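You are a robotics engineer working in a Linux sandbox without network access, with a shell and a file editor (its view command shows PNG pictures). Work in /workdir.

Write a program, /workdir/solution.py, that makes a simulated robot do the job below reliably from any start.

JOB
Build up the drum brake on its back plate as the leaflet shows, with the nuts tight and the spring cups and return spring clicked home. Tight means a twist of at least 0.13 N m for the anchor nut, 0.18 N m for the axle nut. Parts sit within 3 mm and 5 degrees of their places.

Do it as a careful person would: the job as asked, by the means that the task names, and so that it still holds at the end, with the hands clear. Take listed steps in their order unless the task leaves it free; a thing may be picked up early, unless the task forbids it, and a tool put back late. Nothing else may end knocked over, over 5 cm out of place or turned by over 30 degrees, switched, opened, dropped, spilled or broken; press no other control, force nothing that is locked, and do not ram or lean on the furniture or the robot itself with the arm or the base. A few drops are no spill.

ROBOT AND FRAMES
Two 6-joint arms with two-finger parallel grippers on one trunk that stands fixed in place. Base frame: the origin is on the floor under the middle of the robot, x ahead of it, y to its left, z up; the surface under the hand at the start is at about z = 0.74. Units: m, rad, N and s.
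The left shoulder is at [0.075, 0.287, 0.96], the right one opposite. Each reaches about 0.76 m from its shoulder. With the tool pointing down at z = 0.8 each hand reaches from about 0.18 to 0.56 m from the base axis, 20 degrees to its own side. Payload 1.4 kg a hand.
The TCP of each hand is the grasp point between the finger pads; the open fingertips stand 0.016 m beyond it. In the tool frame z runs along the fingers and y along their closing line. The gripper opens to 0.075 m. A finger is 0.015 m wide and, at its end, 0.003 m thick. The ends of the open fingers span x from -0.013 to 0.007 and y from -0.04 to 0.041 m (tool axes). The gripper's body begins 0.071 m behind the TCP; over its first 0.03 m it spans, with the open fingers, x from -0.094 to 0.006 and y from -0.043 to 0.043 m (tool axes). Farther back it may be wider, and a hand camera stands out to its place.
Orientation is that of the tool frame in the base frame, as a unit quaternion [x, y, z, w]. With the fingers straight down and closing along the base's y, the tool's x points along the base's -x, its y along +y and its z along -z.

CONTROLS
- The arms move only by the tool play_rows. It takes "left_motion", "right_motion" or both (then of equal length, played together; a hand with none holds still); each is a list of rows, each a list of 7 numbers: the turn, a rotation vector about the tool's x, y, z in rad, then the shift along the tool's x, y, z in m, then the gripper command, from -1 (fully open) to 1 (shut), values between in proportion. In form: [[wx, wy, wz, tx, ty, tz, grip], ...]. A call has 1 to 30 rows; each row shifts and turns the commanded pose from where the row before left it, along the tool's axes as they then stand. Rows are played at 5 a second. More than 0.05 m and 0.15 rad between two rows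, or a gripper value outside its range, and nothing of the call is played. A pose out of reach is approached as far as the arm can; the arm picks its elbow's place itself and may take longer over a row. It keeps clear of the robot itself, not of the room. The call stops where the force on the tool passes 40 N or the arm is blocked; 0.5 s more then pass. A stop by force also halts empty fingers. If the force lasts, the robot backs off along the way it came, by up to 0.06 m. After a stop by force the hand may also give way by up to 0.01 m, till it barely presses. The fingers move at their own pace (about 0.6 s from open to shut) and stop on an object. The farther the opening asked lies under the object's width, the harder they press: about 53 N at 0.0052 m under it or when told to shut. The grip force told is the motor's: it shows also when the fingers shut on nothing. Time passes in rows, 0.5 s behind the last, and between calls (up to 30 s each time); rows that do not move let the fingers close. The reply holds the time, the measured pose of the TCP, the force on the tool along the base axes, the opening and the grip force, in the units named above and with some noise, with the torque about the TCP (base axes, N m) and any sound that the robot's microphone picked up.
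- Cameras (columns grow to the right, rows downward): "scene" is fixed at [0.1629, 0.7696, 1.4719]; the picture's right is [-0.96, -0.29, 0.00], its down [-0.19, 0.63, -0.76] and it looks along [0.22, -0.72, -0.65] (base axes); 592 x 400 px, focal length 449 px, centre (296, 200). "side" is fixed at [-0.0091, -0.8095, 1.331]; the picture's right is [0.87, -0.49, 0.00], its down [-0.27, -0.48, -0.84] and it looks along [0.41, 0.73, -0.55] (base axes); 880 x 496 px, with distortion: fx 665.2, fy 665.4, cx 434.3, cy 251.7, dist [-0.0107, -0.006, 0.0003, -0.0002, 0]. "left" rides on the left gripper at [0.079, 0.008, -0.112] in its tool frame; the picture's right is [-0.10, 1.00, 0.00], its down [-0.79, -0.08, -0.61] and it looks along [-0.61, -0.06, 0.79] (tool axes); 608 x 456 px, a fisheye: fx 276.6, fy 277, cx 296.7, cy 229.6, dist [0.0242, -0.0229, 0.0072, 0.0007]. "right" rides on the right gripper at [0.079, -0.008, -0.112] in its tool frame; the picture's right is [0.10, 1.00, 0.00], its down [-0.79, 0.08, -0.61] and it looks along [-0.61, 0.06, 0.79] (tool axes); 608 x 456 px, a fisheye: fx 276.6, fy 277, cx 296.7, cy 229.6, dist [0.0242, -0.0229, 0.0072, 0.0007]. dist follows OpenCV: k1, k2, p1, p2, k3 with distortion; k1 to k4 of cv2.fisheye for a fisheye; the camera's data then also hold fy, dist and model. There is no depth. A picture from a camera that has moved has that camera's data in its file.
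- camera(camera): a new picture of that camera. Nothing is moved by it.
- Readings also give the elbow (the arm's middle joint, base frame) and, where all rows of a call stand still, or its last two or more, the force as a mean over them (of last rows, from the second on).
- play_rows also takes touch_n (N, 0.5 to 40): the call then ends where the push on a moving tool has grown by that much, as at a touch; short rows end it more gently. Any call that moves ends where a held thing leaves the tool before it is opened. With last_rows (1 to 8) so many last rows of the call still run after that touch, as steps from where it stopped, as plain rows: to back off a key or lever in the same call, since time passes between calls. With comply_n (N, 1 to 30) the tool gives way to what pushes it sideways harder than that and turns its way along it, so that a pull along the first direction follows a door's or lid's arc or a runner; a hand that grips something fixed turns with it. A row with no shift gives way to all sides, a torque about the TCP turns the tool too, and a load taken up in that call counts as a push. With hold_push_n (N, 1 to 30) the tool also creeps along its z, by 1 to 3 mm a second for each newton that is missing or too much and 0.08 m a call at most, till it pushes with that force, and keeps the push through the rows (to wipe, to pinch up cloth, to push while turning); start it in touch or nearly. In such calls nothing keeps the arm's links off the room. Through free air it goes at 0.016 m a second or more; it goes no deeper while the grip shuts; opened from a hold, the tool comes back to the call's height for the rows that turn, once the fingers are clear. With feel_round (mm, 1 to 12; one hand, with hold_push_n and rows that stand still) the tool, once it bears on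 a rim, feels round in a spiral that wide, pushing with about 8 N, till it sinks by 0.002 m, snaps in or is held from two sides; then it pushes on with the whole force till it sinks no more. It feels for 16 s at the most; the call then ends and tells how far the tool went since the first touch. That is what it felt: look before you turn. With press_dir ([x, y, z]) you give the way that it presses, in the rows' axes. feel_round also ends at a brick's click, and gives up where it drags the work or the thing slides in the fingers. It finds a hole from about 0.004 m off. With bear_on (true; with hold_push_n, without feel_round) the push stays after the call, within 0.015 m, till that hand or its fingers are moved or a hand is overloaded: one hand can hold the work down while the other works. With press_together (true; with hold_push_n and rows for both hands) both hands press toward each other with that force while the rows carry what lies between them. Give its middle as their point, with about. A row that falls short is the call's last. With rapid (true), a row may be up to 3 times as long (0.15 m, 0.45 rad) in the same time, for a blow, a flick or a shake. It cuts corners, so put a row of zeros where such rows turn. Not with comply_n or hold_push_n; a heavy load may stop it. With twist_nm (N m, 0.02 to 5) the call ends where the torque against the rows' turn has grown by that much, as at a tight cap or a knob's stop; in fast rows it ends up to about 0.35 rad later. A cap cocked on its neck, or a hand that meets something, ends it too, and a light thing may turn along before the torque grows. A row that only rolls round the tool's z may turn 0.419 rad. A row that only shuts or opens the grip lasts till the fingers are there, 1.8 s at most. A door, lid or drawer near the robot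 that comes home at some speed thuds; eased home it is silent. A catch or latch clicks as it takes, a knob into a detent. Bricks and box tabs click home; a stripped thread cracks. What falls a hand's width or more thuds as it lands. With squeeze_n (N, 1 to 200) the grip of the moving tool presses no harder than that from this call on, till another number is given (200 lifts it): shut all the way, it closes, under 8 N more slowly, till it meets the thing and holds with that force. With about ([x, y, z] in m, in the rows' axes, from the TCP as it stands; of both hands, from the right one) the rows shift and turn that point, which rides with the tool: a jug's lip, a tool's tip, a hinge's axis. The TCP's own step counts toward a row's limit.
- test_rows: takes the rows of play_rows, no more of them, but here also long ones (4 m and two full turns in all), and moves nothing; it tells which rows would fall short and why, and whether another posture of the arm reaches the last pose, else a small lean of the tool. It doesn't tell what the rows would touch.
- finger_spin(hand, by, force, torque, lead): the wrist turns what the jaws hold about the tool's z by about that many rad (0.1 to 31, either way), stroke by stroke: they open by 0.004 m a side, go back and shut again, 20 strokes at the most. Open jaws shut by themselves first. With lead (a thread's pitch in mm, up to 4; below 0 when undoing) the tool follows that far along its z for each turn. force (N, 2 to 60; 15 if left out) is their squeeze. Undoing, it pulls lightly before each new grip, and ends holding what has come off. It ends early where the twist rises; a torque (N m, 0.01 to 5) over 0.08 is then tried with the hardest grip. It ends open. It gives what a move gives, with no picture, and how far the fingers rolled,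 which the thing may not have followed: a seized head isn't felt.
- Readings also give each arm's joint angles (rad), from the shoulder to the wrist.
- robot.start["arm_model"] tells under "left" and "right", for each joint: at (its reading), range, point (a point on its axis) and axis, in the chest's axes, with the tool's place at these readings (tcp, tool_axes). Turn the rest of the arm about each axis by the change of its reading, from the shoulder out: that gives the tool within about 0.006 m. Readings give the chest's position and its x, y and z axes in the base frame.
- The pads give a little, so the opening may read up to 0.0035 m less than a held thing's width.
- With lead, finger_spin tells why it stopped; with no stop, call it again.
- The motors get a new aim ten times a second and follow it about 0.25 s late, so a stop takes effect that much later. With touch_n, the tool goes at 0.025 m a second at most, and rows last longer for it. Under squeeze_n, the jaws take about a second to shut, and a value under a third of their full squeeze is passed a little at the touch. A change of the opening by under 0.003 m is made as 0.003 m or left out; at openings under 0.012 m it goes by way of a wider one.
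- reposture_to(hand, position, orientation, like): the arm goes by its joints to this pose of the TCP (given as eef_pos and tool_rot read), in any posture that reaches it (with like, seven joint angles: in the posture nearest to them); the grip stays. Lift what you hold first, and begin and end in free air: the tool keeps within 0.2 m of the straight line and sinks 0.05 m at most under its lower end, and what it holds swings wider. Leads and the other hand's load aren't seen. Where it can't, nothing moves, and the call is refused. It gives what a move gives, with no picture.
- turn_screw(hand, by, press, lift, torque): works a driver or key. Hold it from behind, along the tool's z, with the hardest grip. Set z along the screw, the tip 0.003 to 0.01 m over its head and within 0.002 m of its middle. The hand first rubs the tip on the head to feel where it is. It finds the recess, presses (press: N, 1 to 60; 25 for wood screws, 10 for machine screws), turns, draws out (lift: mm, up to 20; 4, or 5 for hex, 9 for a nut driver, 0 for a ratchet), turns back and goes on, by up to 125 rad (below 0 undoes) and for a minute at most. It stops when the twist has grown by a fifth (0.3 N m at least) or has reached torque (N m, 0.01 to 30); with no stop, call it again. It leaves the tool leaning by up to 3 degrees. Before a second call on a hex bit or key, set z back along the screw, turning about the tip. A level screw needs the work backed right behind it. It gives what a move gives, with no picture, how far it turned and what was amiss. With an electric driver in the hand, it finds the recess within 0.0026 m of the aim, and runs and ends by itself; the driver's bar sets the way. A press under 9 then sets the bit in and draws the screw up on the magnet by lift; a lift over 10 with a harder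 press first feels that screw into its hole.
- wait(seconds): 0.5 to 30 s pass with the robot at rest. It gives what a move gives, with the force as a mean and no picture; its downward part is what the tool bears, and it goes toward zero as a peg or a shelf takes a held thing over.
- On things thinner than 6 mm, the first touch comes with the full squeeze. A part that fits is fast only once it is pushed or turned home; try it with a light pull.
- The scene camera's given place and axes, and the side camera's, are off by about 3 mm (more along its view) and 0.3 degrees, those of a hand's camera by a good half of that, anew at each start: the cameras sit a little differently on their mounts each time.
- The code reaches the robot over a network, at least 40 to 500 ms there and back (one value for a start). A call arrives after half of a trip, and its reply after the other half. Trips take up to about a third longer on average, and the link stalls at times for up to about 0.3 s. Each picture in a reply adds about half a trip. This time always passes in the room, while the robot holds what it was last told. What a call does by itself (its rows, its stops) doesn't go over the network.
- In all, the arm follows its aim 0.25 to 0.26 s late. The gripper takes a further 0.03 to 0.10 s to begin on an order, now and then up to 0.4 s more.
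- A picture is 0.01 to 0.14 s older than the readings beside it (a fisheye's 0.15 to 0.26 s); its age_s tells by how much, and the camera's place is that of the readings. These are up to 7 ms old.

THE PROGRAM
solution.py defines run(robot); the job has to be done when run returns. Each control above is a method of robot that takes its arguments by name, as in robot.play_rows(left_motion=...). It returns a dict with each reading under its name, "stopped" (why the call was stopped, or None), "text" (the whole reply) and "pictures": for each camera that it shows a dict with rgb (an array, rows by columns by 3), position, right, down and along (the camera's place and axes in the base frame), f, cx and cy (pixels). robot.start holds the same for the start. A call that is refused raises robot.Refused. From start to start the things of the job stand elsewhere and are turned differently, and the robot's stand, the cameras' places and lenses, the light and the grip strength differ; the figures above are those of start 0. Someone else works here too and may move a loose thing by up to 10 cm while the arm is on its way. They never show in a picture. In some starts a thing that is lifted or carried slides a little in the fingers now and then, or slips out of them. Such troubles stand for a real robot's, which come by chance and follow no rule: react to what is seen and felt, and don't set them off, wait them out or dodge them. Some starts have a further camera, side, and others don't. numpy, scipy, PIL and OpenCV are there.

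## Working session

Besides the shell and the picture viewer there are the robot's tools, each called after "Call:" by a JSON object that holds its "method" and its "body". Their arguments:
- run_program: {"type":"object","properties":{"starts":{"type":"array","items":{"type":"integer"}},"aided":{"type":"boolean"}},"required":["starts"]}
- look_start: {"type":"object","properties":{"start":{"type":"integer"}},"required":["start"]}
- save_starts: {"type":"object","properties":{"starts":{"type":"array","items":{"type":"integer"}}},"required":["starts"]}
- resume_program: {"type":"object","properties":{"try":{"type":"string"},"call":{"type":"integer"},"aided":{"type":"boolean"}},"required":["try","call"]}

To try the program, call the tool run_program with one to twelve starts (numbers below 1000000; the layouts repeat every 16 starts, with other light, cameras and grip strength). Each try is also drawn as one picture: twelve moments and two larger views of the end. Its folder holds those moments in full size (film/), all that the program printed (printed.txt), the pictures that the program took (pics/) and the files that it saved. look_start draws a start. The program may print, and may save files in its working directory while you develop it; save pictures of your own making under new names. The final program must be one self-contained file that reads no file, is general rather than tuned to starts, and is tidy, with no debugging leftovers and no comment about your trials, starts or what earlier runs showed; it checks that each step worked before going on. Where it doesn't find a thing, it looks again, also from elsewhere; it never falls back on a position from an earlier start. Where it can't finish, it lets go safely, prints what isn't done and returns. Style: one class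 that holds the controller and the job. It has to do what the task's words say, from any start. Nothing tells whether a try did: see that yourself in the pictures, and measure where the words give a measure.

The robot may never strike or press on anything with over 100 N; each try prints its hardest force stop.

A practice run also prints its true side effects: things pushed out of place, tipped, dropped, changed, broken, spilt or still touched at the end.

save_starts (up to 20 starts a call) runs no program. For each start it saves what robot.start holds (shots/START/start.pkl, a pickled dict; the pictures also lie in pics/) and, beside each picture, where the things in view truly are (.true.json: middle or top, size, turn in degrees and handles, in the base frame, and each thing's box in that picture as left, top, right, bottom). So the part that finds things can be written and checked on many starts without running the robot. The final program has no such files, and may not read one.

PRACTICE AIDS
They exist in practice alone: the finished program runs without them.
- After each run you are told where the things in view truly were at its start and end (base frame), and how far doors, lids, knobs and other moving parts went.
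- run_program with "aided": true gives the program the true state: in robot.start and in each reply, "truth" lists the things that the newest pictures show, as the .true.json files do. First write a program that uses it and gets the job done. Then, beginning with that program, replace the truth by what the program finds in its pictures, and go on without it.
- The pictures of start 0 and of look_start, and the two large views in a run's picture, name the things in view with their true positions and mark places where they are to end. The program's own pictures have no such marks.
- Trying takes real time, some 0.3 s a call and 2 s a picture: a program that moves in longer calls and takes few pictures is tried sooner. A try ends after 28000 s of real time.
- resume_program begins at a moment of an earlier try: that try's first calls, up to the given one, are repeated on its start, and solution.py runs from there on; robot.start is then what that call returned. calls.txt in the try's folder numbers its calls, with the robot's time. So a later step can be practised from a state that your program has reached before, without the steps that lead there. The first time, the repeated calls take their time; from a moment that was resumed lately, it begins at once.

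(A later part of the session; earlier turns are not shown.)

```bash
cd /workdir && cat src/15_shapes.py src/20_vision.py
```

```text
    @staticmethod
    def box(x0, x1, y0, y1):
        return np.array([(x0, y0), (x1, y0), (x1, y1), (x0, y1)], float)

    def nut_shape(self, flats, height, bore):
        corners = np.arange(30, 360, 60) * DEG
        return self.shape(self.prism(np.c_[np.cos(corners), np.sin(corners)] * flats / 3 ** 0.5, 0, height, self.arc(bore / 2)))

    def shoe_shape(self, side):
        """A shoe about the plate's middle: web, rim, lining, roller pin and spring post."""
        arc, prism, mirror = self.arc, self.prism, np.array([1, side])
        eye, hole, nose, post = np.array([ANCHOR_PIN, STEADY_PIN, ROLLER_PIN, SPRING_POST])
        web = np.vstack([arc(72, 33, 148), arc(16.6, -10, -180, eye), arc(107, 148, 32), arc(11, 0, -132, nose)])
        rim = np.vstack([arc(110, 32, 148), arc(107, 148, 32)])
        lining = np.vstack([arc(114.5, 37.6, 142.4), arc(110, 142.4, 37.6)])
        return self.shape(prism(web * mirror, 15, 19, arc(9.25, at=eye) * mirror, arc(4.3, at=hole) * mirror),
                          prism(rim * mirror, 0, 34), prism(lining * mirror, 0, 34),
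                          self.tube(7.8, 19, 31.5, at=nose * mirror), self.tube(4.6, 19, 28.5, at=post * mirror))

    def return_spring_shape(self):
        """The coil along y, and the wires and rings that run on from its top."""
        reach, ring = SPRING_POST[1], np.c_[self.arc(5.4, 0, 359), np.full(len(self.arc(5.4, 0, 359)), RING_RISE)]
        wires = [[(0, 42 * side, RING_RISE), (0, (reach - 5.4) * side, RING_RISE)] for side in SIDES]
        rings = [ring + [0, reach * side, 0] for side in SIDES]
        return self.rods((6.35, [(0, -42, 0), (0, 42, 0)]), *[(RING_WIRE, line) for line in wires + rings])

    def make_shapes(self):
        """The things of the job, in mm, each as it stands when mounted."""
        tube, prism, shape, arc, box = self.tube, self.prism, self.shape, self.arc, self.box
        anchors, steadies = ([np.multiply(pin, (1, side)) for side in SIDES] for pin in (ANCHOR_PIN, STEADY_PIN))
        head = np.array([(9.3, -21), (9.3, 7.9), (5.7, 16), (-1, 20.4)])
        slab = prism(box(-165, 165, -120, 120), -12, 0)
        return {
            "plate": shape(prism(arc(122), -4, 0, arc(10, at=CAM_HOLE)), tube(60, 0, 4.2), tube(33.3, 4.2, 26),
                           tube(20, 26, 74), tube(16, 74, 96), *[tube(10, 0, 20, at=pin) for pin in anchors],
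                           *[tube(9.5, 20, 36, at=pin) for pin in anchors], *[tube(6, 0, 40, at=pin) for pin in steadies]),
            "stand": shape(prism(box(-95, 95, -95, 95), -50, -4)),
            "surroundings": shape(*[prism(box(168 + 0.57 * z, 420, -226, 230), z - 50, z - 20) for z in range(0, 280, 30)],
                                  *[prism(arc(radius, at=(62, 580)), z - 50, z - 25) for z, radius in RAG_HEAP]),
            "patch": shape(prism(box(-90, 90, -90, 90), -38, -37)),
            "left board": shape(slab, tube(30.7, 0, 16, 15.3, CAMSHAFT_HOLDER), tube(36, 0, 7, 21, (-83.2, 88.5)),
                                *[prism(box(-150.4, -126.4, y - 10, y + 10), 0, 16) for y in (-72.5, 72.5)],
                                *[prism(box(-97, -66, y - 3, y + 3), 0, 8) for y in (-55, -75)]),
            "right board": shape(slab, *[prism(box(-125, -94, y - 2, y + 2), 0, 8) for y in (52, 76)]),
            "anchor bush": shape(tube(17, 0, 19, 11.4)),
            "cam bush": shape(tube(18.4, 0, 12.7, 14.7), tube(28, 12.7, 21, 14.7)),
            "left shoe": self.shoe_shape(1),
            "right shoe": self.shoe_shape(-1),
            "camshaft": shape(tube(13, 0, 24.4), tube(17.2, 24.4, 36), prism(np.vstack([head, -head]), 36, 50)),
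            "roller": shape(tube(20.7, 0, 14, 9.7)),
            "link": shape(prism(np.vstack([arc(12, 0, 180, (0, 24)), arc(12, 180, 360, (0, -24))]), 0, 5,
                                arc(5.8, at=(0, 24)), arc(5.8, at=(0, -24)))),
            "anchor nut": self.nut_shape(16.8, 9.8, 11.2),
            "steady spring": shape(tube(15.6, 0, 13.6, 12)),
            "cup": shape(tube(18.8, 0, 9.2, 14.8), tube(17.5, -0.3, 3.2, 7)),
            "return spring": self.return_spring_shape(),
            "hub": shape(tube(46.6, 0, 20), tube(96, 20, 29), tube(46.6, 29, 52, 38), tube(38, 29, 52, 25.2), tube(25.2, 0, 52, 21.6)),
            "washer": shape(tube(36, 0, 4.2, 18.1)),
            "axle nut": self.nut_shape(24, 13, 17.2),
        }

    # ------------------------------------------------------------------ pictures

    @staticmethod
    def lens_project(lens, points):
        """Pixels of points that are given in a camera's frame."""
        x, y, z = np.moveaxis(points, -1, 0)
        k = lens.dist
        if lens.fisheye:
            r = np.hypot(x, y) + 1e-12
            angle = np.arctan2(r, z)
            s = np.minimum(angle * angle, 2.5)
            gain = angle * (1 + s * (k[0] + s * (k[1] + s * (k[2] + s * k[3])))) / r
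            u, v = x * gain, y * gain
        else:
            a, b = x / np.maximum(z, 1e-3), y / np.maximum(z, 1e-3)
            s = np.minimum(a * a + b * b, 1.0)
            gain = 1 + s * (k[0] + s * (k[1] + s * k[4]))
            u = a * gain + 2 * k[2] * a * b + k[3] * (s + 2 * a * a)
            v = b * gain + k[2] * (s + 2 * b * b) + 2 * k[3] * a * b
        return np.stack([lens.fx * u + lens.cx, lens.fy * v + lens.cy], -1)

    def project(self, view, points):
        return self.lens_project(view.lens, self.carry(self.inverse(view.pose), points))

    @staticmethod
    def sight_lines(view, pixels):
        """The directions in which a hand's camera sees pixels."""
        lens, k = view.lens, view.lens.dist
        flat = (pixels - [lens.cx, lens.cy]) / [lens.fx, lens.fy]
        angle = bent = np.linalg.norm(flat, axis=-1, keepdims=True) + 1e-9
        for _ in range(3):
            angle = bent / np.polyval([k[3], k[2], k[1], k[0], 1], angle ** 2)
        return np.concatenate([flat / bent * np.sin(angle), np.cos(angle)], -1) @ view.pose[:3, :3].T

    def make_view(self, picture):
        """A picture with its lens, its given pose and its fields of edge strength and direction."""
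        lens = Record(fx=picture["f"], fy=picture.get("fy", picture["f"]), cx=picture["cx"], cy=picture["cy"],
                      dist=np.r_[picture.get("dist", []), np.zeros(5)], fisheye=picture.get("model") == "fisheye")
        left, _, right = np.linalg.svd(np.array([picture["right"], picture["down"], picture["along"]], float).T)
        rgb = np.ascontiguousarray(picture["rgb"][..., :3], np.uint8)
        free = np.zeros(rgb.shape[:2], np.uint8)
        free[3:-3, 3:-3] = 1
        if lens.fisheye:
            rows, columns = np.indices(free.shape)
            free[np.hypot((columns - lens.cx) / lens.fx, (rows - lens.cy) / lens.fy) > 1.06] = 0
        return Record(rgb=rgb, lens=lens, pose=self.frame(picture["position"], left @ right), free=free, fields=None)

    @staticmethod
    def edge_fields(view):
        """Per pixel: colour structure tensor and slope of the light; edge direction (angle doubled) times clarity."""
        if view.fields is None:
            rgb = view.rgb.astype(np.float32)
            light, tone = (cv2.GaussianBlur(image, (0, 0), 0.6) for image in ((rgb / 255) ** 2.2, np.sqrt(rgb + 12) * 20))
            slope = np.sqrt((cv2.Scharr(light, -1, 1, 0) ** 2 + cv2.Scharr(light, -1, 0, 1) ** 2).sum(2))
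            gx, gy = cv2.Scharr(tone, -1, 1, 0) / 32, cv2.Scharr(tone, -1, 0, 1) / 32
            xx, yy, xy = (gx * gx).mean(2), (gy * gy).mean(2), (gx * gy).mean(2)
            tensor = np.dstack([xx + yy, xx - yy, 2 * xy, slope])
            crest = (slope / (cv2.dilate(slope, np.ones((3, 3))) + 1e-6)) ** 2
            crest *= np.clip(5 * (1 - cv2.GaussianBlur(slope, (0, 0), 2.5) / (slope + 1e-6)), 0, 1)
            clarity = crest * view.free / (tensor[..., 0] + GRAIN_FLOOR ** 2)
            view.fields = Record(tensor=tensor, direction=tensor[..., 1:3] * clarity[..., None])
        return view.fields

    @staticmethod
    def sample(image, pixels, mode=cv2.INTER_LINEAR):
        flat = pixels.reshape(-1, 2).astype(np.float32)
        padded = np.zeros((len(flat) // 512 + 1, 512, 2), np.float32)
        padded.reshape(-1, 2)[:len(flat)] = flat
        values = cv2.remap(image, padded, None, mode).reshape(-1, *image.shape[2:])
        return values[:len(flat)].reshape(pixels.shape[:-1] + image.shape[2:])

    def visible_edges(self, view, bodies, others=()):
        """The edge points of the bodies that the view should show, with their pixels and normals."""
        eye = view.pose[:3, 3]
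        contours = [self.contour(body, eye) for body in bodies]
        points, directions, twins = (np.concatenate(column) for column in zip(*contours))
        pixels = self.project(view, points)
        keep = np.flatnonzero(self.sample(view.free, pixels, cv2.INTER_NEAREST))
        keep = keep[~self.hidden([*bodies, *others], points[keep], eye)]
        along = self.project(view, points[keep] + directions[keep] * 0.1 * MM) - pixels[keep]
        length = np.linalg.norm(along, axis=1) + 1e-9
        normals = np.c_[along[:, 1], -along[:, 0]] / length[:, None]
        apart = np.abs(((self.project(view, points[keep] + twins[keep]) - pixels[keep]) * normals).sum(1))
        distinct = np.where(twins[keep].any(1), np.clip((apart - 2) / 4, 0, 0.7), 1)
        return Record(points=points[keep], pixels=pixels[keep], normals=normals, weights=np.minimum(length * 6, 1) * distinct)

    def edge_support(self, view, edges, shifts=((0, 0),), blur=0.0):
        """How well the picture bears out each edge point (-1 to 1), for each shift in pixels."""
        field = self.edge_fields(view).direction
        if blur:
            field = cv2.GaussianBlur(field, (0, 0), blur)
        values = self.sample(field, edges.pixels + np.asarray(shifts, float)[:, None])
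        nx, ny = edges.normals.T
        return values[..., 0] * (nx * nx - ny * ny) + values[..., 1] * 2 * nx * ny

    def edge_offsets(self, view, edges, reach):
        """For each edge point the way along its normal to the likeliest edge in the picture, and its worth."""
        steps = np.arange(-np.ceil(2 * reach + 1), np.ceil(2 * reach + 1) + 0.1, 0.5)
        pixels = edges.pixels[:, None] + edges.normals[:, None] * steps[:, None]
        tensor = self.sample(self.edge_fields(view).tensor, pixels, cv2.INTER_CUBIC)
        nx, ny = edges.normals.T[..., None]
        aligned = tensor[..., 1] * (nx * nx - ny * ny) + tensor[..., 2] * 2 * nx * ny
        before, here, after = tensor[:, :-2, 3], tensor[:, 1:-1, 3], tensor[:, 2:, 3]
        worth = (np.maximum(aligned, 0) / (np.abs(tensor[..., 0]) + EDGE_FLOOR ** 2))[:, 1:-1] ** 2
        worth *= (here >= before) & (here > after) & (self.sample(view.free, pixels[:, 1:-1], cv2.INTER_NEAREST) > 0)
        best = np.argmax(worth * np.abs(tensor[:, 1:-1, 0]) ** 0.15 * np.exp(-0.5 * (steps[1:-1] / reach) ** 2), axis=1)
        pick = np.arange(len(best)), best
        bend = np.minimum(before[pick] - 2 * here[pick] + after[pick], -1e-9)
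        fine = np.clip(0.25 * (before[pick] - after[pick]) / bend, -0.25, 0.25)
        return steps[1:-1][best] + fine, worth[pick] * edges.weights

    def edge_slopes(self, view, edges, pivot):
        """How each edge point moves along its normal as the bodies shift and turn in the pivot's axes."""
        gradient = np.stack([((self.project(view, edges.points + axis * 1e-5) - edges.pixels) * edges.normals).sum(1)
                             for axis in pivot[:3, :3].T], 1) / 1e-5
        return np.c_[gradient, np.cross(self.carry(self.inverse(pivot), edges.points), gradient)]

    def fit(self, bodies, views, pivot, spread, reaches=(3, 2, 1.2, 0.8), others=(), start=np.zeros(6)):
        """The rigid move of the bodies, about the pivot and within its spread, that best fits the views.

        Its score is the mean support of the edges, averaged with that in the direction where it is poorest."""
        prior = np.diag(1 / np.maximum(spread, 1e-6) ** 2)
        state, back = np.array(start, float), self.inverse(pivot)
        for reach in (*reaches, None):
            moved_pivot = pivot @ self.frame(state[:3], state[3:])
            move = moved_pivot @ back
            moved = [Record(shape=body.shape, pose=move @ body.pose) for body in bodies]
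            edges = [self.visible_edges(view, moved, others) for view in views]
            axes = self.frame(moved_pivot[:3, 3], pivot[:3, :3])
            slopes = np.vstack([self.edge_slopes(*pair, axes) for pair in zip(views, edges)])
            if reach is None:
                break
            offsets, worth = np.hstack([self.edge_offsets(*pair, reach) for pair in zip(views, edges)])
            step = np.zeros(6)
            for scale in (reach, reach * 0.6, reach * 0.45):
                weights = worth / (1 + ((offsets - slopes @ step) / scale) ** 2) ** 2 / EDGE_NOISE ** 2
                information = slopes.T @ (slopes * weights[:, None])
                step = np.linalg.solve(information + prior, slopes.T @ (weights * offsets) - prior @ state)
            state = state + step
        support = np.concatenate([self.edge_support(*pair)[0] for pair in zip(views, edges)])
        weights = np.concatenate([edge.weights for edge in edges])
        bearings = np.arctan2(slopes[:, 1], slopes[:, 0]) - np.arange(0, np.pi, np.pi / 6)[:, None]
        facing = weights * np.cos(bearings) ** 4
        score = (support @ weights / (weights.sum() + 8) + (facing @ support / (facing.sum(1) + 3)).min()) / 2
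        return Record(move=move, state=state, information=information, amount=weights.sum(), score=score)

    def best_shifts(self, view, edges, span, count=1):
        """The shifts in pixels, within a span, at which the edges match the picture best."""
        step = max(1.0, span / 14)
        line = np.arange(-span, span + 0.1, step)
        shifts = np.stack(np.meshgrid(line, line), -1)
        scores = (self.edge_support(view, edges, shifts.reshape(-1, 2), 0.7 * step) @ edges.weights).reshape(len(line), -1)
        peaks = np.argwhere(scores >= cv2.dilate(scores, np.ones((3, 3))))
        peaks = sorted(map(tuple, peaks), key=lambda peak: -scores[peak])[:count]
        return [(scores[peak], shifts[peak]) for peak in peaks]
```

```bash
cd /workdir && cat src/25_stain.py src/30_arm.py src/40_calib.py
```

```text
    # ------------------------------------------------------------------ colour stains

    def close_up(self, view, spot, colour, reach):
        """A straightened piece of a view round a spot: how far each cell is stained with a colour, and which cells are free."""
        eye, cell = view.pose[:3, 3], max(0.6 * MM, reach / 110)
        half, ahead = int(reach / cell), (spot - eye) / np.linalg.norm(spot - eye)
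        right = np.cross(view.pose[:3, 1], ahead) / np.linalg.norm(np.cross(view.pose[:3, 1], ahead))
        pose, focus = self.frame(eye, np.c_[right, np.cross(ahead, right), ahead]), np.linalg.norm(spot - eye) / cell
        rays = np.stack(np.meshgrid(*[np.arange(-half, half + 1.0)] * 2, focus), -1)[:, :, 0] @ pose[:3, :3].T
        pixels = self.project(view, eye + rays)
        free = self.sample(view.free, pixels, cv2.INTER_NEAREST)
        if colour == "grey":
            ground = eye + rays[::4, ::4] * (self.table_height() - eye[2]) / np.minimum(rays[::4, ::4, 2:], -0.05 * focus)
            fixed = [self.plate, Record(shape=self.shapes["stand"], pose=self.plate.pose), *self.mounted]
            covered = self.hidden(fixed, ground.reshape(-1, 3), eye).reshape(ground.shape[:2]).astype(np.uint8)
            free &= 1 - cv2.resize(cv2.dilate(covered, np.ones((3, 3))), free.shape)
        more, less, floor, full = STAINS[colour]
        logs = np.log(cv2.GaussianBlur(self.sample(view.rgb, pixels).astype(np.float32), (0, 0), 0.8) + 5)
        tint = logs[..., more] - logs[..., less]
        wood = np.percentile(tint[free > 0], 30 if colour == "grey" else 70) if free.any() else 0
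        return Record(pose=pose, focus=focus, half=half, cell=cell, colour=colour, free=free.astype(np.float32),
                      stain=np.clip((tint - wood - floor) / full, 0, 1).astype(np.float32) * free)

    def paint(self, close_up, body):
        """How a body would stain a close-up; a grey face stains it the less, the more it mirrors the wood."""
        image, local = np.zeros(np.multiply(close_up.free.shape, 2), np.uint8), self.inverse(close_up.pose) @ body.pose
        eye, sky = self.inverse(local)[:3, 3], body.pose[2, :3]

        def fill(faces, shades):
            points = self.carry(local, faces)
            cells = points[..., :2] / np.maximum(points[..., 2:], 0.02) * close_up.focus + close_up.half
            for corners, shade in zip(np.round(cells * 32 + 8).astype(np.int32), np.broadcast_to(shades, len(faces))):
                cv2.fillConvexPoly(image, corners, 255 * (float(shade) if close_up.colour == "grey" else 1), shift=4)

        def sheen(normals):
            sight = eye / np.linalg.norm(eye)
            return np.interp(2 * (normals @ sight) * (normals @ sky) - sight @ sky, *SHEEN)

        for prism in sorted(body.shape.prisms, key=lambda prism: -abs(2 * eye[2] - prism.low - prism.high)):
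            levels = sorted((prism.low, prism.high), key=lambda level: abs(level - eye[2]))
            near, far = ([np.c_[loop, np.full(len(loop), level)] for loop in prism.loops] for level in levels)
            sides = np.stack([near[0], np.roll(near[0], -1, 0), np.roll(far[0], -1, 0), far[0]], 1)
            normals = (sides[:, 1] - sides[:, 0])[:, [1, 0, 2]] * [1, -1, 0]
            normals /= np.linalg.norm(normals, axis=1, keepdims=True)
            facing = ((eye - near[0]) * normals).sum(1) > 0
            fill(sides[facing], sheen(normals[facing]))
            if not prism.low < eye[2] < prism.high:
                fill(near[:1], sheen(UP * np.sign(eye[2] - prism.low)))
                for hole in near[1:]:
                    fill([hole], 0.8 if prism.high - prism.low > 6 * MM else 0.2)
        if not body.shape.prisms:
            balls, along = body.shape.balls[:, :3], body.shape.directions * 0.75 * MM
            aside = np.cross(along, eye - balls)
            aside *= body.shape.balls[:, 3:] / np.linalg.norm(aside, axis=1, keepdims=True)
            fill(balls[:, None] + np.stack([aside + along, aside - along, -aside - along, along - aside], 1), 1)
        return cv2.resize(image, close_up.free.shape, interpolation=cv2.INTER_AREA).astype(np.float32) / 255

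    @staticmethod
    def halo(close_up, painted):
        """The cells in and near a painted body."""
        return (cv2.distanceTransform((painted < 0.1).astype(np.uint8), cv2.DIST_L2, 3) < 5 * MM / close_up.cell).astype(np.float32)

    def agreement(self, close_up, body):
        """How well a body fills the stain round it (0 to 1), and what share of it is free to be seen."""
        painted = self.paint(close_up, body)
        shown, stain = painted * close_up.free, close_up.stain * self.halo(close_up, painted)
        return 2 * (shown * stain).sum() / ((shown ** 2 + stain ** 2).sum() + 1), shown.sum() / (painted.sum() + 1)

    def close_up_of(self, view, body, margin):
        reach = np.linalg.norm(body.shape.high - body.shape.low) / 2 + margin + 6 * MM
        return self.close_up(view, self.middle(body), KINDS[body.kind].colour, reach)

    def stain_score(self, close_up, body):
        """What a part's score gains or loses by the stain of its colour."""
        match, shown = self.agreement(close_up, body)
        body.match, body.shown = match, shown  #dev
        return 0.0 if "shoe" in body.kind else max(match - 0.75, -0.25) * np.clip(2.5 * shown - 0.75, 0, 1)

    def slide(self, close_up, body, span):
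        """Moves a body over its level, within a span, to where it fills a stain best; gives how well."""
        painted, cells = self.paint(close_up, body), int(span / close_up.cell)
        halo = self.halo(close_up, painted)
        x, y, width, height = cv2.boundingRect(halo.astype(np.uint8))
        if not width:
            return 0.0
        stain, free = (np.pad(image, cells)[y:y + height + 2 * cells, x:x + width + 2 * cells] for image in (close_up.stain, close_up.free))
        shared, seen, shown = (cv2.matchTemplate(image, kernel[y:y + height, x:x + width], cv2.TM_CCORR)
                               for image, kernel in ((stain, painted), (stain ** 2, halo), (0.8 * free + 0.2, painted ** 2)))
        _, match, _, where = cv2.minMaxLoc(2 * shared / (seen + shown + 1))
        middle = self.middle(body)
        moved = middle + close_up.pose[:3, :2] @ np.subtract(where, cells) * close_up.cell
        body.pose = self.frame(self.along_sight(close_up, moved, middle[2]) - middle) @ body.pose
        return match

    def align(self, close_up, body, spread, pivot=None, blurs=(4, 2.5, 1.5, 1.5)):
        """Moves a body about a pivot, within its spreads of shift and turn, until it fills a stain; gives how well."""
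        pivot = self.frame(self.middle(body)) if pivot is None else pivot
        local, state, loose = self.inverse(pivot) @ body.pose, np.zeros(6), np.flatnonzero(spread)
        points = self.carry(local, body.shape.balls[:, :3])
        steps = 1.5 * close_up.cell / np.r_[1, 1, 1, [np.linalg.norm(np.cross(axis, points), axis=1).max() for axis in np.eye(3)]]
        prior = np.diag(np.asarray(spread, float)[loose] ** -2)
        for blur in blurs:
            trials = state + np.vstack([np.zeros(6), np.diag(steps)[loose]])
            paints = [self.paint(close_up, Record(shape=body.shape, pose=pivot @ self.frame(at[:3], at[3:]) @ local)) for at in trials]
            near = self.halo(close_up, paints[0]) * close_up.free
            misses = np.array([cv2.GaussianBlur((painted - close_up.stain) * near, (0, 0), blur)[near > 0] for painted in paints]) / blur
            slopes = (misses[1:] - misses[0]) / steps[loose, None]
            state[loose] -= np.linalg.solve(slopes @ slopes.T + prior, slopes @ misses[0] + prior @ state[loose])
        body.pose = pivot @ self.frame(state[:3], state[3:]) @ local
        return self.agreement(close_up, body)[0]

    def home_in(self, body, view, span, rise, tilt, others):
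        """A loose part fitted to a view within a span, led by its stain or, where that fails, by its edges alone."""
        close_up, fits = self.close_up_of(view, body, span), []
        yaw = 0.15 if KINDS[body.kind].order or abs(body.pose[2, 2]) < 0.99 else 0
        for by_stain in (True, False)["shoe" in body.kind:]:
            fit = self.body(body.kind, body.pose.copy())
            if by_stain and self.slide(close_up, fit, span) < 0.4:
                continue
            if by_stain and body.kind == "return spring":
                fit.score = self.align(close_up, fit, (rise, rise, rise, 0.1, tilt, 0.1), fit.pose, (4, 3, 2, 1.5, 1.2)) - 0.45
                return fit
            if by_stain:
                self.align(close_up, fit, (3 * MM, 3 * MM, 0, tilt, tilt, yaw), blurs=(3, 2, 1.5))
            else:
                self.snap(fit, view, span)
            self.refine(fit, [view], 2 * MM, rise, tilt, yaw, (1.5, 1.2, 0.8) if by_stain else (3, 2, 1.2, 0.8), others)
            fit.edge = fit.score  #dev
            fit.score += self.stain_score(close_up, fit)
            fits.append(fit)
            if fit.score > 0.25:
                break
        return max(fits, key=lambda fit: fit.score)
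    # ------------------------------------------------------------------ the arms

    @staticmethod
    def spin(axis, angles):
        """Rotation matrices about one coordinate axis."""
        i, j = (axis + 1) % 3, (axis + 2) % 3
        turn = np.zeros(np.shape(angles) + (3, 3))
        turn[..., axis, axis] = 1
        turn[..., i, i] = turn[..., j, j] = np.cos(angles)
        turn[..., j, i] = np.sin(angles)
        turn[..., i, j] = -np.sin(angles)
        return turn

    @staticmethod
    def frames(positions, turns):
        poses = np.zeros(np.broadcast_shapes(np.shape(positions)[:-1], turns.shape[:-2]) + (4, 4))
        poses[..., :3, :3], poses[..., :3, 3], poses[..., 3, 3] = turns, positions, 1
        return poses

    def tool_turn(self, heading, tilt):
        """The tool's axes with the fingers leaning from straight down toward a heading, and closing level."""
        return self.spin(2, heading) @ self.spin(1, -np.asarray(tilt)) @ DOWN

    @staticmethod
    def heading(pose):
        return np.arctan2(-pose[..., 0, 1], pose[..., 1, 1])

    @staticmethod
    def tilt(pose):
        return np.arctan2(-pose[..., 2, 0], -pose[..., 2, 2])

    def linkage(self, hand, joints):
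        """The tool's pose, the elbow and the two wrist points for joint angles."""
        q = np.moveaxis(joints, -1, 0)
        yaw = hand.base[:3, :3] @ self.spin(2, hand.side * q[0])
        forearm = yaw @ self.spin(1, q[1] + q[2] - np.pi / 2)
        wrist = yaw @ self.spin(1, q[1] + q[2] + q[3] - np.pi)
        elbow = hand.base[:3, 3] + yaw @ [0.02, 0, 0] + yaw @ self.spin(1, q[1]) @ [0, 0, 0.264]
        pitch_point = elbow + forearm @ [0.245, 0, 0.06]
        roll_point = pitch_point + wrist @ [0, 0, -0.074]
        turn = wrist @ self.spin(0, hand.side * (np.pi / 2 - q[4])) @ self.spin(2, -hand.side * q[5]) @ DOWN
        return self.frames(roll_point + turn @ WRIST_TO_TCP, turn), elbow, pitch_point, roll_point

    def forward(self, hand, joints):
        return self.linkage(hand, joints)[0]

    def solve(self, hand, poses):
        """Joint angles for tool poses; a pose out of reach gives a stretched arm, which is past a limit."""
        poses = self.inverse(hand.base) @ poses
        wrist = poses[..., :3, 3] - poses[..., :3, :3] @ WRIST_TO_TCP
        yaw = np.arctan2(wrist[..., 1], wrist[..., 0])
        rest = self.spin(2, -yaw) @ poses[..., :3, :3] @ DOWN
        pitch = np.arctan2(rest[..., 0, 2], rest[..., 2, 2])
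        lean = -np.arcsin(np.clip(rest[..., 1, 2], -1, 1))
        roll = np.arctan2(rest[..., 1, 0], rest[..., 1, 1])
        out = np.hypot(wrist[..., 0], wrist[..., 1]) - 0.02 + 0.074 * np.sin(pitch)
        up = wrist[..., 2] + 0.074 * np.cos(pitch)
        upper, fore = 0.264, np.hypot(0.245, 0.06)
        bend = np.arccos(np.clip((out ** 2 + up ** 2 - upper ** 2 - fore ** 2) / (2 * upper * fore), -1, 1))
        lift = np.arctan2(out, up) - np.arctan2(fore * np.sin(bend), upper + fore * np.cos(bend))
        elbow = bend + np.arctan2(0.06, 0.245)
        return np.stack([hand.side * yaw, lift, elbow, pitch - lift - elbow + np.pi, np.pi / 2 - hand.side * lean,
                         -hand.side * roll], -1)

    def strain_for(self, hand, joints, point, force, torque=0.0):
        """How far the joints' commands must lead for a point of the tool to push with a force and twist about the upright."""
        here, moved = self.forward(hand, joints), self.forward(hand, joints + np.eye(6) * 1e-5)
        shifts, turns = (moved - here)[:, :3] @ np.r_[point, 1], moved[:, 1, :3] @ here[0, :3] - here[1, :3] @ here[0, :3]
        return (shifts @ force + turns * torque) / 1e-5 / STIFFNESS

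    @staticmethod
    def slack(joints):
        """How far, in rad, joint angles stay inside their limits."""
        return np.minimum(joints - JOINT_LOW, JOINT_HIGH - joints).min(-1)

    @staticmethod
    def joint_error(model, joints, lag=0.0):
        """True minus read joint angles: offset, a share that grows with the angle, and backlash."""
        return model[:6] + model[6:12] * (joints - JOINT_MIDDLE) + model[12:18] * lag

    def set_model(self, hand, model):
        """Takes over an arm's errors: those of its joints, and a shift and tilt about the posture where it was trued."""
        hand.model, hand.base = model, self.frame(hand.shoulder)
        home, bent = self.forward(hand, JOINT_HOME + [np.zeros(6), model[:6]])[:, :3, 3]
        hand.base = self.frame(home + model[18:21], (*model[21:], 0)) @ self.frame(hand.shoulder - bent)

    def true_joints(self, hand):
        return hand.joints + self.joint_error(hand.model, hand.joints, hand.lag) + hand.local

    def tool_pose(self, hand):
        return self.forward(hand, self.true_joints(hand))

    def aim_for(self, hand, joints):
        """The readings at which the arm truly has these joint angles."""
        return joints - self.joint_error(hand.model, joints - hand.model[:6]) - hand.local

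    def make_hand(self, name):
        mount = self.frame(CAMERA_MOUNT[name][:3], CAMERA_MOUNT[name][3:])
        side = -8 * SIDE[name]
        balls = [(x, y, -77, 14) for x in np.linspace(-81, -8, 5) for y in (-30, -10, 10, 30)]
        balls += [(1, y, z, 4.5) for y in np.linspace(-39, 39, 9) for z in (-68, -86)]
        balls += [(x, y, -68, 4.5) for x in np.linspace(-90, -9, 9) for y in (-39, 39)]
        balls += [(-44, 0, z, 32) for z in (-105, -128, -150, -175)] + [(x, side, -124, 4.5) for x in np.linspace(-10, 70, 11)]
        balls += [(87, side, -122, 14)] + [(87 + x, side + y, z - 122, 6) for x, z in ((11, -2), (2, 11)) for y in (-8, 8)]
        return Record(name=name, side=SIDE[name], shoulder=SHOULDER[name], base=self.frame(SHOULDER[name]),
                      balls=np.array(balls) * MM, given_mount=mount, mount=mount, model=np.zeros(len(ARM_MEAN)),
                      local=np.zeros(6), joints=None, command=None, lag=np.zeros(6),
                      opening=FULL_OPENING, width=FULL_OPENING, held=None, grip=None, grasp=None, hold=0.0)

    def take_reply(self, reply, lost=()):
        """Keeps the readings of a reply; the hands in lost no longer know their commanded pose."""
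        self.reply = reply
        self.listen(reply)
        for hand in self.hands:
            position, turn = reply[hand.name + "_eef_pos"], Rotation.from_quat(reply[hand.name + "_tool_rot"]).as_matrix()
            hand.joints = self.solve(hand, hand.base @ self.frame(position - hand.shoulder, turn))
            hand.width = reply[hand.name + "_grip_width"]
            if hand.command is None or any(hand is other for other in lost):
                hand.command = hand.joints
            hand.lag = np.clip((hand.command - hand.joints) / PLAY, -1, 1)

    def listen(self, reply):
        """Notes whether a clip was last heard to snap home or to pop off."""
        for sound in re.findall(r"snap|click|pop", " ".join(re.findall(r"heard:.*", reply["text"]))):
            self.snapped = sound != "pop"
            self.note("HEARD", sound)  #dev

    def play(self, *tracks, **options):
        """Plays (hand, commanded joint angles per row) tracks together; tells whether they ran to their end."""
        tracks = [(hand, self.within_row_limits(hand, path)) for hand, path in tracks]
        count = max(len(path) for _, path in tracks)
        for first in range(0, count, 30):
            motions = {}
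            for hand, path in tracks:
                path = np.array([hand.command] + [path[min(i, len(path) - 1)] for i in range(first, min(first + 30, count))])
                poses = self.forward(hand, path)
                steps = [self.twist(self.inverse(a) @ b) for a, b in zip(poses, poses[1:])]
                grip = 1 - 2 * hand.opening / FULL_OPENING
                motions[hand.name + "_motion"] = [np.r_[step[3:], step[:3], grip].round(7).tolist() for step in steps]
                hand.command = path[-1]
            reply = self.robot.play_rows(**motions, **options)
            self.take_reply(reply, [hand for hand, _ in tracks if reply["stopped"]])
            if "out of reach" in reply["text"]: self.note("REACH", re.findall(r"out of reach.*", reply["text"])[0][40:150])  #dev
            if reply["stopped"]:
                self.note("stopped", reply["stopped"])  #dev
                return False
        return True

    def spaced(self, hand, corners, pace=1.0):
        """Rows along straight joint moves through the corners, at a share of the top pace."""
        dense = np.vstack([corners[:1]] + [np.linspace(a, b, 21)[1:] for a, b in zip(corners, corners[1:])])
        poses = self.forward(hand, dense)
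        shifts = np.linalg.norm(np.diff(poses[:, :3, 3], axis=0), axis=1) / 0.042
        turns = np.linalg.norm(np.diff(poses[:, :3, :3], axis=0), axis=(1, 2)) / np.sqrt(2) / 0.125
        bends = np.abs(np.diff(dense, axis=0)).max(1) / 0.16
        way = np.r_[0, np.cumsum(np.maximum.reduce([shifts, turns, bends]) / pace + 1e-9)]
        marks = np.linspace(0, way[-1], int(np.ceil(way[-1])) + 1)[1:]
        return np.stack([np.interp(marks, way, column) for column in dense.T], 1)

    @staticmethod
    def shaken(rows, first, last):
        """The rows with a dither on top, whose size (in dead bands) goes from first to last, and a plain row to end."""
        beats = np.arange(len(rows)) // 2
        size = np.linspace(first, last, beats[-1] + 1)[beats] * (-1.0) ** beats
        return np.vstack([rows + size[:, None] * DITHER, rows[-1:]])

    def settle(self, hand, pose, tolerance=2.5 * MM, lead=None):
        """Goes to a pose in free air and shakes the friction out of the joints, again if it rests too far off."""
        goal = self.aim_for(hand, self.solve(hand, pose))
        lead = self.spaced(hand, [hand.command, goal], 0.5) if lead is None else lead
        for size in (1.45, 1.35, 1.35, 1.6):
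            if not self.play((hand, np.vstack([lead, self.shaken(np.tile(goal, (14, 1)), size, 0.65)]))):
                return
            hand.command = goal + 0.6 * (hand.joints - goal)
            hand.lag, lead = (hand.command - hand.joints) / PLAY, goal[None]
            miss = self.carry(self.tool_pose(hand), PAD) - self.carry(pose, PAD)
            self.note("settle", hand.name, (hand.joints - goal) / DEG, miss / MM)  #dev
            if np.linalg.norm(miss * [1, 1, 0.7]) < tolerance:
                return

    def set_opening(self, hand, opening, **options):
        hand.opening = float(np.clip(opening, 0, FULL_OPENING))
        self.play((hand, [hand.command]), **options)

    def finger_balls(self, opening):
        """Balls (x, y, z, radius) in the tool frame that fill the fingers."""
        balls = []
        for z in (14.5, 11.5, 8, 4, -1, -7, -14, -23, -34, -46, -57):
            low, high, thick = (np.interp(-z, -FINGER[:, 0], FINGER[:, k]) for k in (1, 2, 3))
            for x in np.linspace(low + thick / 2, min(high, 6) - thick / 2, int((high - low) / (thick * 0.7 + 1)) + 1):
                balls += [(x, side * (opening / MM + thick) / 2, z, thick / 2) for side in (1, -1)]
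        return np.array(balls) * MM

    def look(self, hand):
        """A picture from a hand's camera, with the pose that the arm's model gives it and the gripper masked out."""
        reply = self.robot.camera(camera=hand.name)
        self.listen(reply)
        view = self.make_view(reply["pictures"][hand.name])
        view.hand, view.joints, view.lag, view.width = hand, hand.joints, hand.lag, hand.width
        view.pose = self.tool_pose(hand) @ hand.mount
        view.lit = view.free.copy()
        self.mask_gripper(view)
        self.keep(view)  #dev
        return view

    def mask_gripper(self, view):
        back = self.inverse(view.hand.mount)
        corners = np.array([[(x, y, z) for x in (low, high) for y in (-0.5, thick)] for z, low, high, thick in FINGER]) * MM
        pieces = [(corners[k:k + 2].reshape(-1, 3) + [0, view.width / 2, 0]) * [1, side, 1]
                  for k in range(len(FINGER) - 1) for side in (1, -1)]
        grid = np.meshgrid(np.linspace(-0.095, 0.012, 5), np.linspace(-0.05, 0.05, 7), (-0.06, -0.2))
        mask = np.zeros_like(view.lit)
        for piece in (*pieces, np.stack(grid, -1).reshape(-1, 3)):
            pixels = self.lens_project(view.lens, self.carry(back, piece))
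            cv2.fillPoly(mask, [cv2.convexHull(np.round(pixels).astype(np.int32))], 1)
        view.free, view.fields = view.lit & (1 - cv2.dilate(mask, np.ones((5, 5)))), None

    # ------------------------------------------------------------------ calibration

    def calibrate_mount(self, hand, views):
        """Finds where the camera sits from the outlines of the open fingers."""
        lines = [(np.array(line) + [0, FULL_OPENING / 2 / MM, 0]) * [1, side, 1] for line in FINGER_LINES for side in (1, -1)]
        fingers = Record(shape=self.rods(*[(0, line) for line in lines]), pose=np.eye(4))
        bare = [Record(rgb=view.rgb, lens=view.lens, pose=hand.given_mount, free=view.lit, fields=None) for view in views]
        found = self.fit([fingers], bare, np.eye(4), np.r_[np.full(3, 2 * MM), np.zeros(3)], (5, 3, 2, 1.2, 1))
        self.note("mount", hand.name, found.state[:3] / MM, found.score)  #dev
        if found.score > 0.2:
            hand.mount = self.inverse(found.move) @ hand.given_mount

    def search_plane(self, view, shape, pose, offsets, span):
        """Moves a shape over a level plane, by each offset and then a span of pixels; gives the best fit."""
        trials = []
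        for offset in offsets:
            body = Record(shape=shape, pose=self.frame((*offset[:2], 0)) @ pose @ self.frame(turn=(0, 0, offset[2])))
            edges = self.visible_edges(view, [body])
            if len(edges.points) > 20:
                score, shift = self.best_shifts(view, edges, span)[0]
                axes = self.frame(body.pose[:3, 3])
                body.pose[:2, 3] += np.linalg.lstsq(self.edge_slopes(view, edges, axes)[:, :2], edges.normals @ shift)[0]
                trials.append((score, body))
        fits = []
        for _, body in sorted(trials, key=lambda trial: -trial[0])[:4]:
            found = self.fit([body], [view], self.frame(body.pose[:3, 3]), np.array([0.01, 0.01, 0.001, 0, 0, 0.02]), (4, 3, 2, 1.2))
            fits.append((found.score * found.amount, found.move @ body.pose))
        return max(fits, key=lambda entry: entry[0], default=(0, pose))

    def find_plate(self):
        """Places the back plate roughly from the fixed camera."""
        view = self.make_view(self.robot.camera(camera="scene")["pictures"]["scene"])
        offsets = [(x, y, 0) for x in np.arange(0.3, 0.76, 0.05) for y in np.arange(-0.25, 0.26, 0.05)]
        score, self.plate.pose = self.search_plane(view, self.plate.shape, self.frame((0, 0, TABLE_GUESS + PLATE_HEIGHT)), offsets, 16)
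        self.plate.pose[:3, :3] = np.eye(3)
        self.plate_guess, self.surroundings.pose = self.plate.pose[:3, 3].copy(), self.plate.pose.copy()
        self.note("plate", score, self.plate_guess)  #dev

    def sight_plate(self, view, span=0, others=(), boards=(), least=0.18):
        """Fits a view's pose to the plate and what is mounted on it; a good fit is kept for the arm's model."""
        bodies = [self.plate, *self.mounted, *boards]
        edges = self.visible_edges(view, bodies, others)
        if edges.weights.sum() < 120:
            return None
        pose, starts = view.pose, [np.zeros(6)]
        if span:
            peaks = []
            for roll in np.arange(-(span // 15), span // 15 + 1) * 2.5 * DEG:
                view.pose = pose @ self.frame(turn=(0, 0, -roll))
                for score, shift in self.best_shifts(view, self.visible_edges(view, bodies, others), span, 3):
                    peaks.append((score, np.r_[0, 0, 0, -shift[1] / view.lens.fy, shift[0] / view.lens.fx, roll]))
            view.pose, starts = pose, [start for _, start in sorted(peaks, key=lambda peak: -peak[0])[:1 + span // 8]]
        spread = np.repeat([2 * MM + span * 0.15 * MM, (0.4 + span * 0.08) * DEG], 3)
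        reaches = (6, 4, 3, 2, 1.2, 0.8) if span else (2.5, 1.5, 1, 0.8)
        found = max((self.fit(bodies, [view], pose, spread, reaches, others, start) for start in starts), key=lambda fit: fit.score)
        self.note("sight", view.hand.name, found.score, found.amount, found.state[:3] / MM, found.state[3:] / DEG)  #dev
        if found.score < least:
            return None
        scatter = np.linalg.inv(found.information + np.eye(6)) + np.diag(np.repeat([0.4 * MM, 0.08 * DEG], 3) ** 2)
        return Record(hand=view.hand, joints=view.joints, lag=view.lag, information=found.information, score=found.score,
                      camera=self.inverse(self.plate.pose) @ self.inverse(found.move) @ pose,
                      whiten=np.linalg.cholesky(np.linalg.inv(scatter)).T)

    def calibrate_arms(self, sightings, free_plate):
        """Fits both arms' joint errors, and if asked the plate's place, to sightings of the plate."""
        now = np.r_[self.plate.pose[:3, 3], self.twist(self.plate.pose)[5]]
        mean = np.r_[ARM_MEAN, ARM_MEAN, np.r_[self.plate_guess, 0] if free_plate else now]
        spread = np.r_[ARM_SPREAD, ARM_SPREAD, np.array([0.008, 0.008, 0.003, 0.05]) * (1 if free_plate else 1e-4)]

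        def misfits(scaled):
            values, rows = mean + scaled * spread, []
            self.plate.pose = self.frame(values[-4:-1], (0, 0, values[-1]))
            for hand, model in zip(self.hands, values[:-4].reshape(2, -1)):
                self.set_model(hand, model)
                own = [sighting for sighting in sightings if sighting.hand is hand]
                if own:
                    joints, lag = np.array([s.joints for s in own]), np.array([s.lag for s in own])
                    cameras = self.forward(hand, joints + self.joint_error(model, joints, lag)) @ hand.mount
                    gaps = np.linalg.inv(self.plate.pose @ np.array([s.camera for s in own])) @ cameras
                    gaps = np.c_[gaps[:, :3, 3], Rotation.from_matrix(gaps[:, :3, :3]).as_rotvec()]
                    rows.append(np.einsum("nij,nj->ni", np.array([s.whiten for s in own]), gaps))
            return np.vstack(rows).ravel()

        scaled = (np.r_[self.hands[0].model, self.hands[1].model, now] - mean) / spread
        misfit = misfits(scaled)
        for _ in range(3):
            slopes = np.array([misfits(scaled + step) - misfit for step in np.eye(len(scaled)) * 1e-4]).T / 1e-4
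            weights = np.ones(len(misfit))
            for _ in range(6):
                step = -np.linalg.solve(slopes.T @ (slopes * weights[:, None]) + np.eye(len(scaled)),
                                        slopes.T @ (weights * misfit) + scaled)
                weights = np.repeat(1 / (1 + ((misfit + slopes @ step).reshape(-1, 6) ** 2).sum(1) / 20), 6)
            scaled = scaled + step
            misfit = misfits(scaled)
        self.chi = np.median(20 / weights - 20)  #dev
        self.note("calibrated", len(sightings), self.chi, self.twist(self.plate.pose)[[0, 1, 2, 5]], *[hand.model[:6] / DEG for hand in self.hands])  #dev

    def repose(self, view):
        """Gives an earlier view the pose that the arm's present model gives it."""
        hand = view.hand
        view.pose = self.forward(hand, view.joints + self.joint_error(hand.model, view.joints, view.lag)) @ hand.mount

    def calibrate(self, views):
        """Calibrates both arms from views, the one with most of the plate in it first."""
        for view in views:
            self.repose(view)
        views = sorted(views, key=lambda view: -self.visible_edges(view, [self.plate]).weights.sum())
        for spans in ((60, 30, 20, 12), (8,)):
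            sightings = []
            for view in views:
                self.repose(view)
                known = sum(sighting.hand is view.hand for sighting in sightings)
                sighting = self.sight_plate(view, spans[min(known, len(spans) - 1)])
                view.fields = None
                if sighting:
                    sightings.append(sighting)
                    if len(spans) > 1:
                        self.calibrate_arms(sightings, True)
            if sightings:
                self.calibrate_arms(sightings, True)
        self.sightings = sightings
        for view in views:
            self.repose(view)
```

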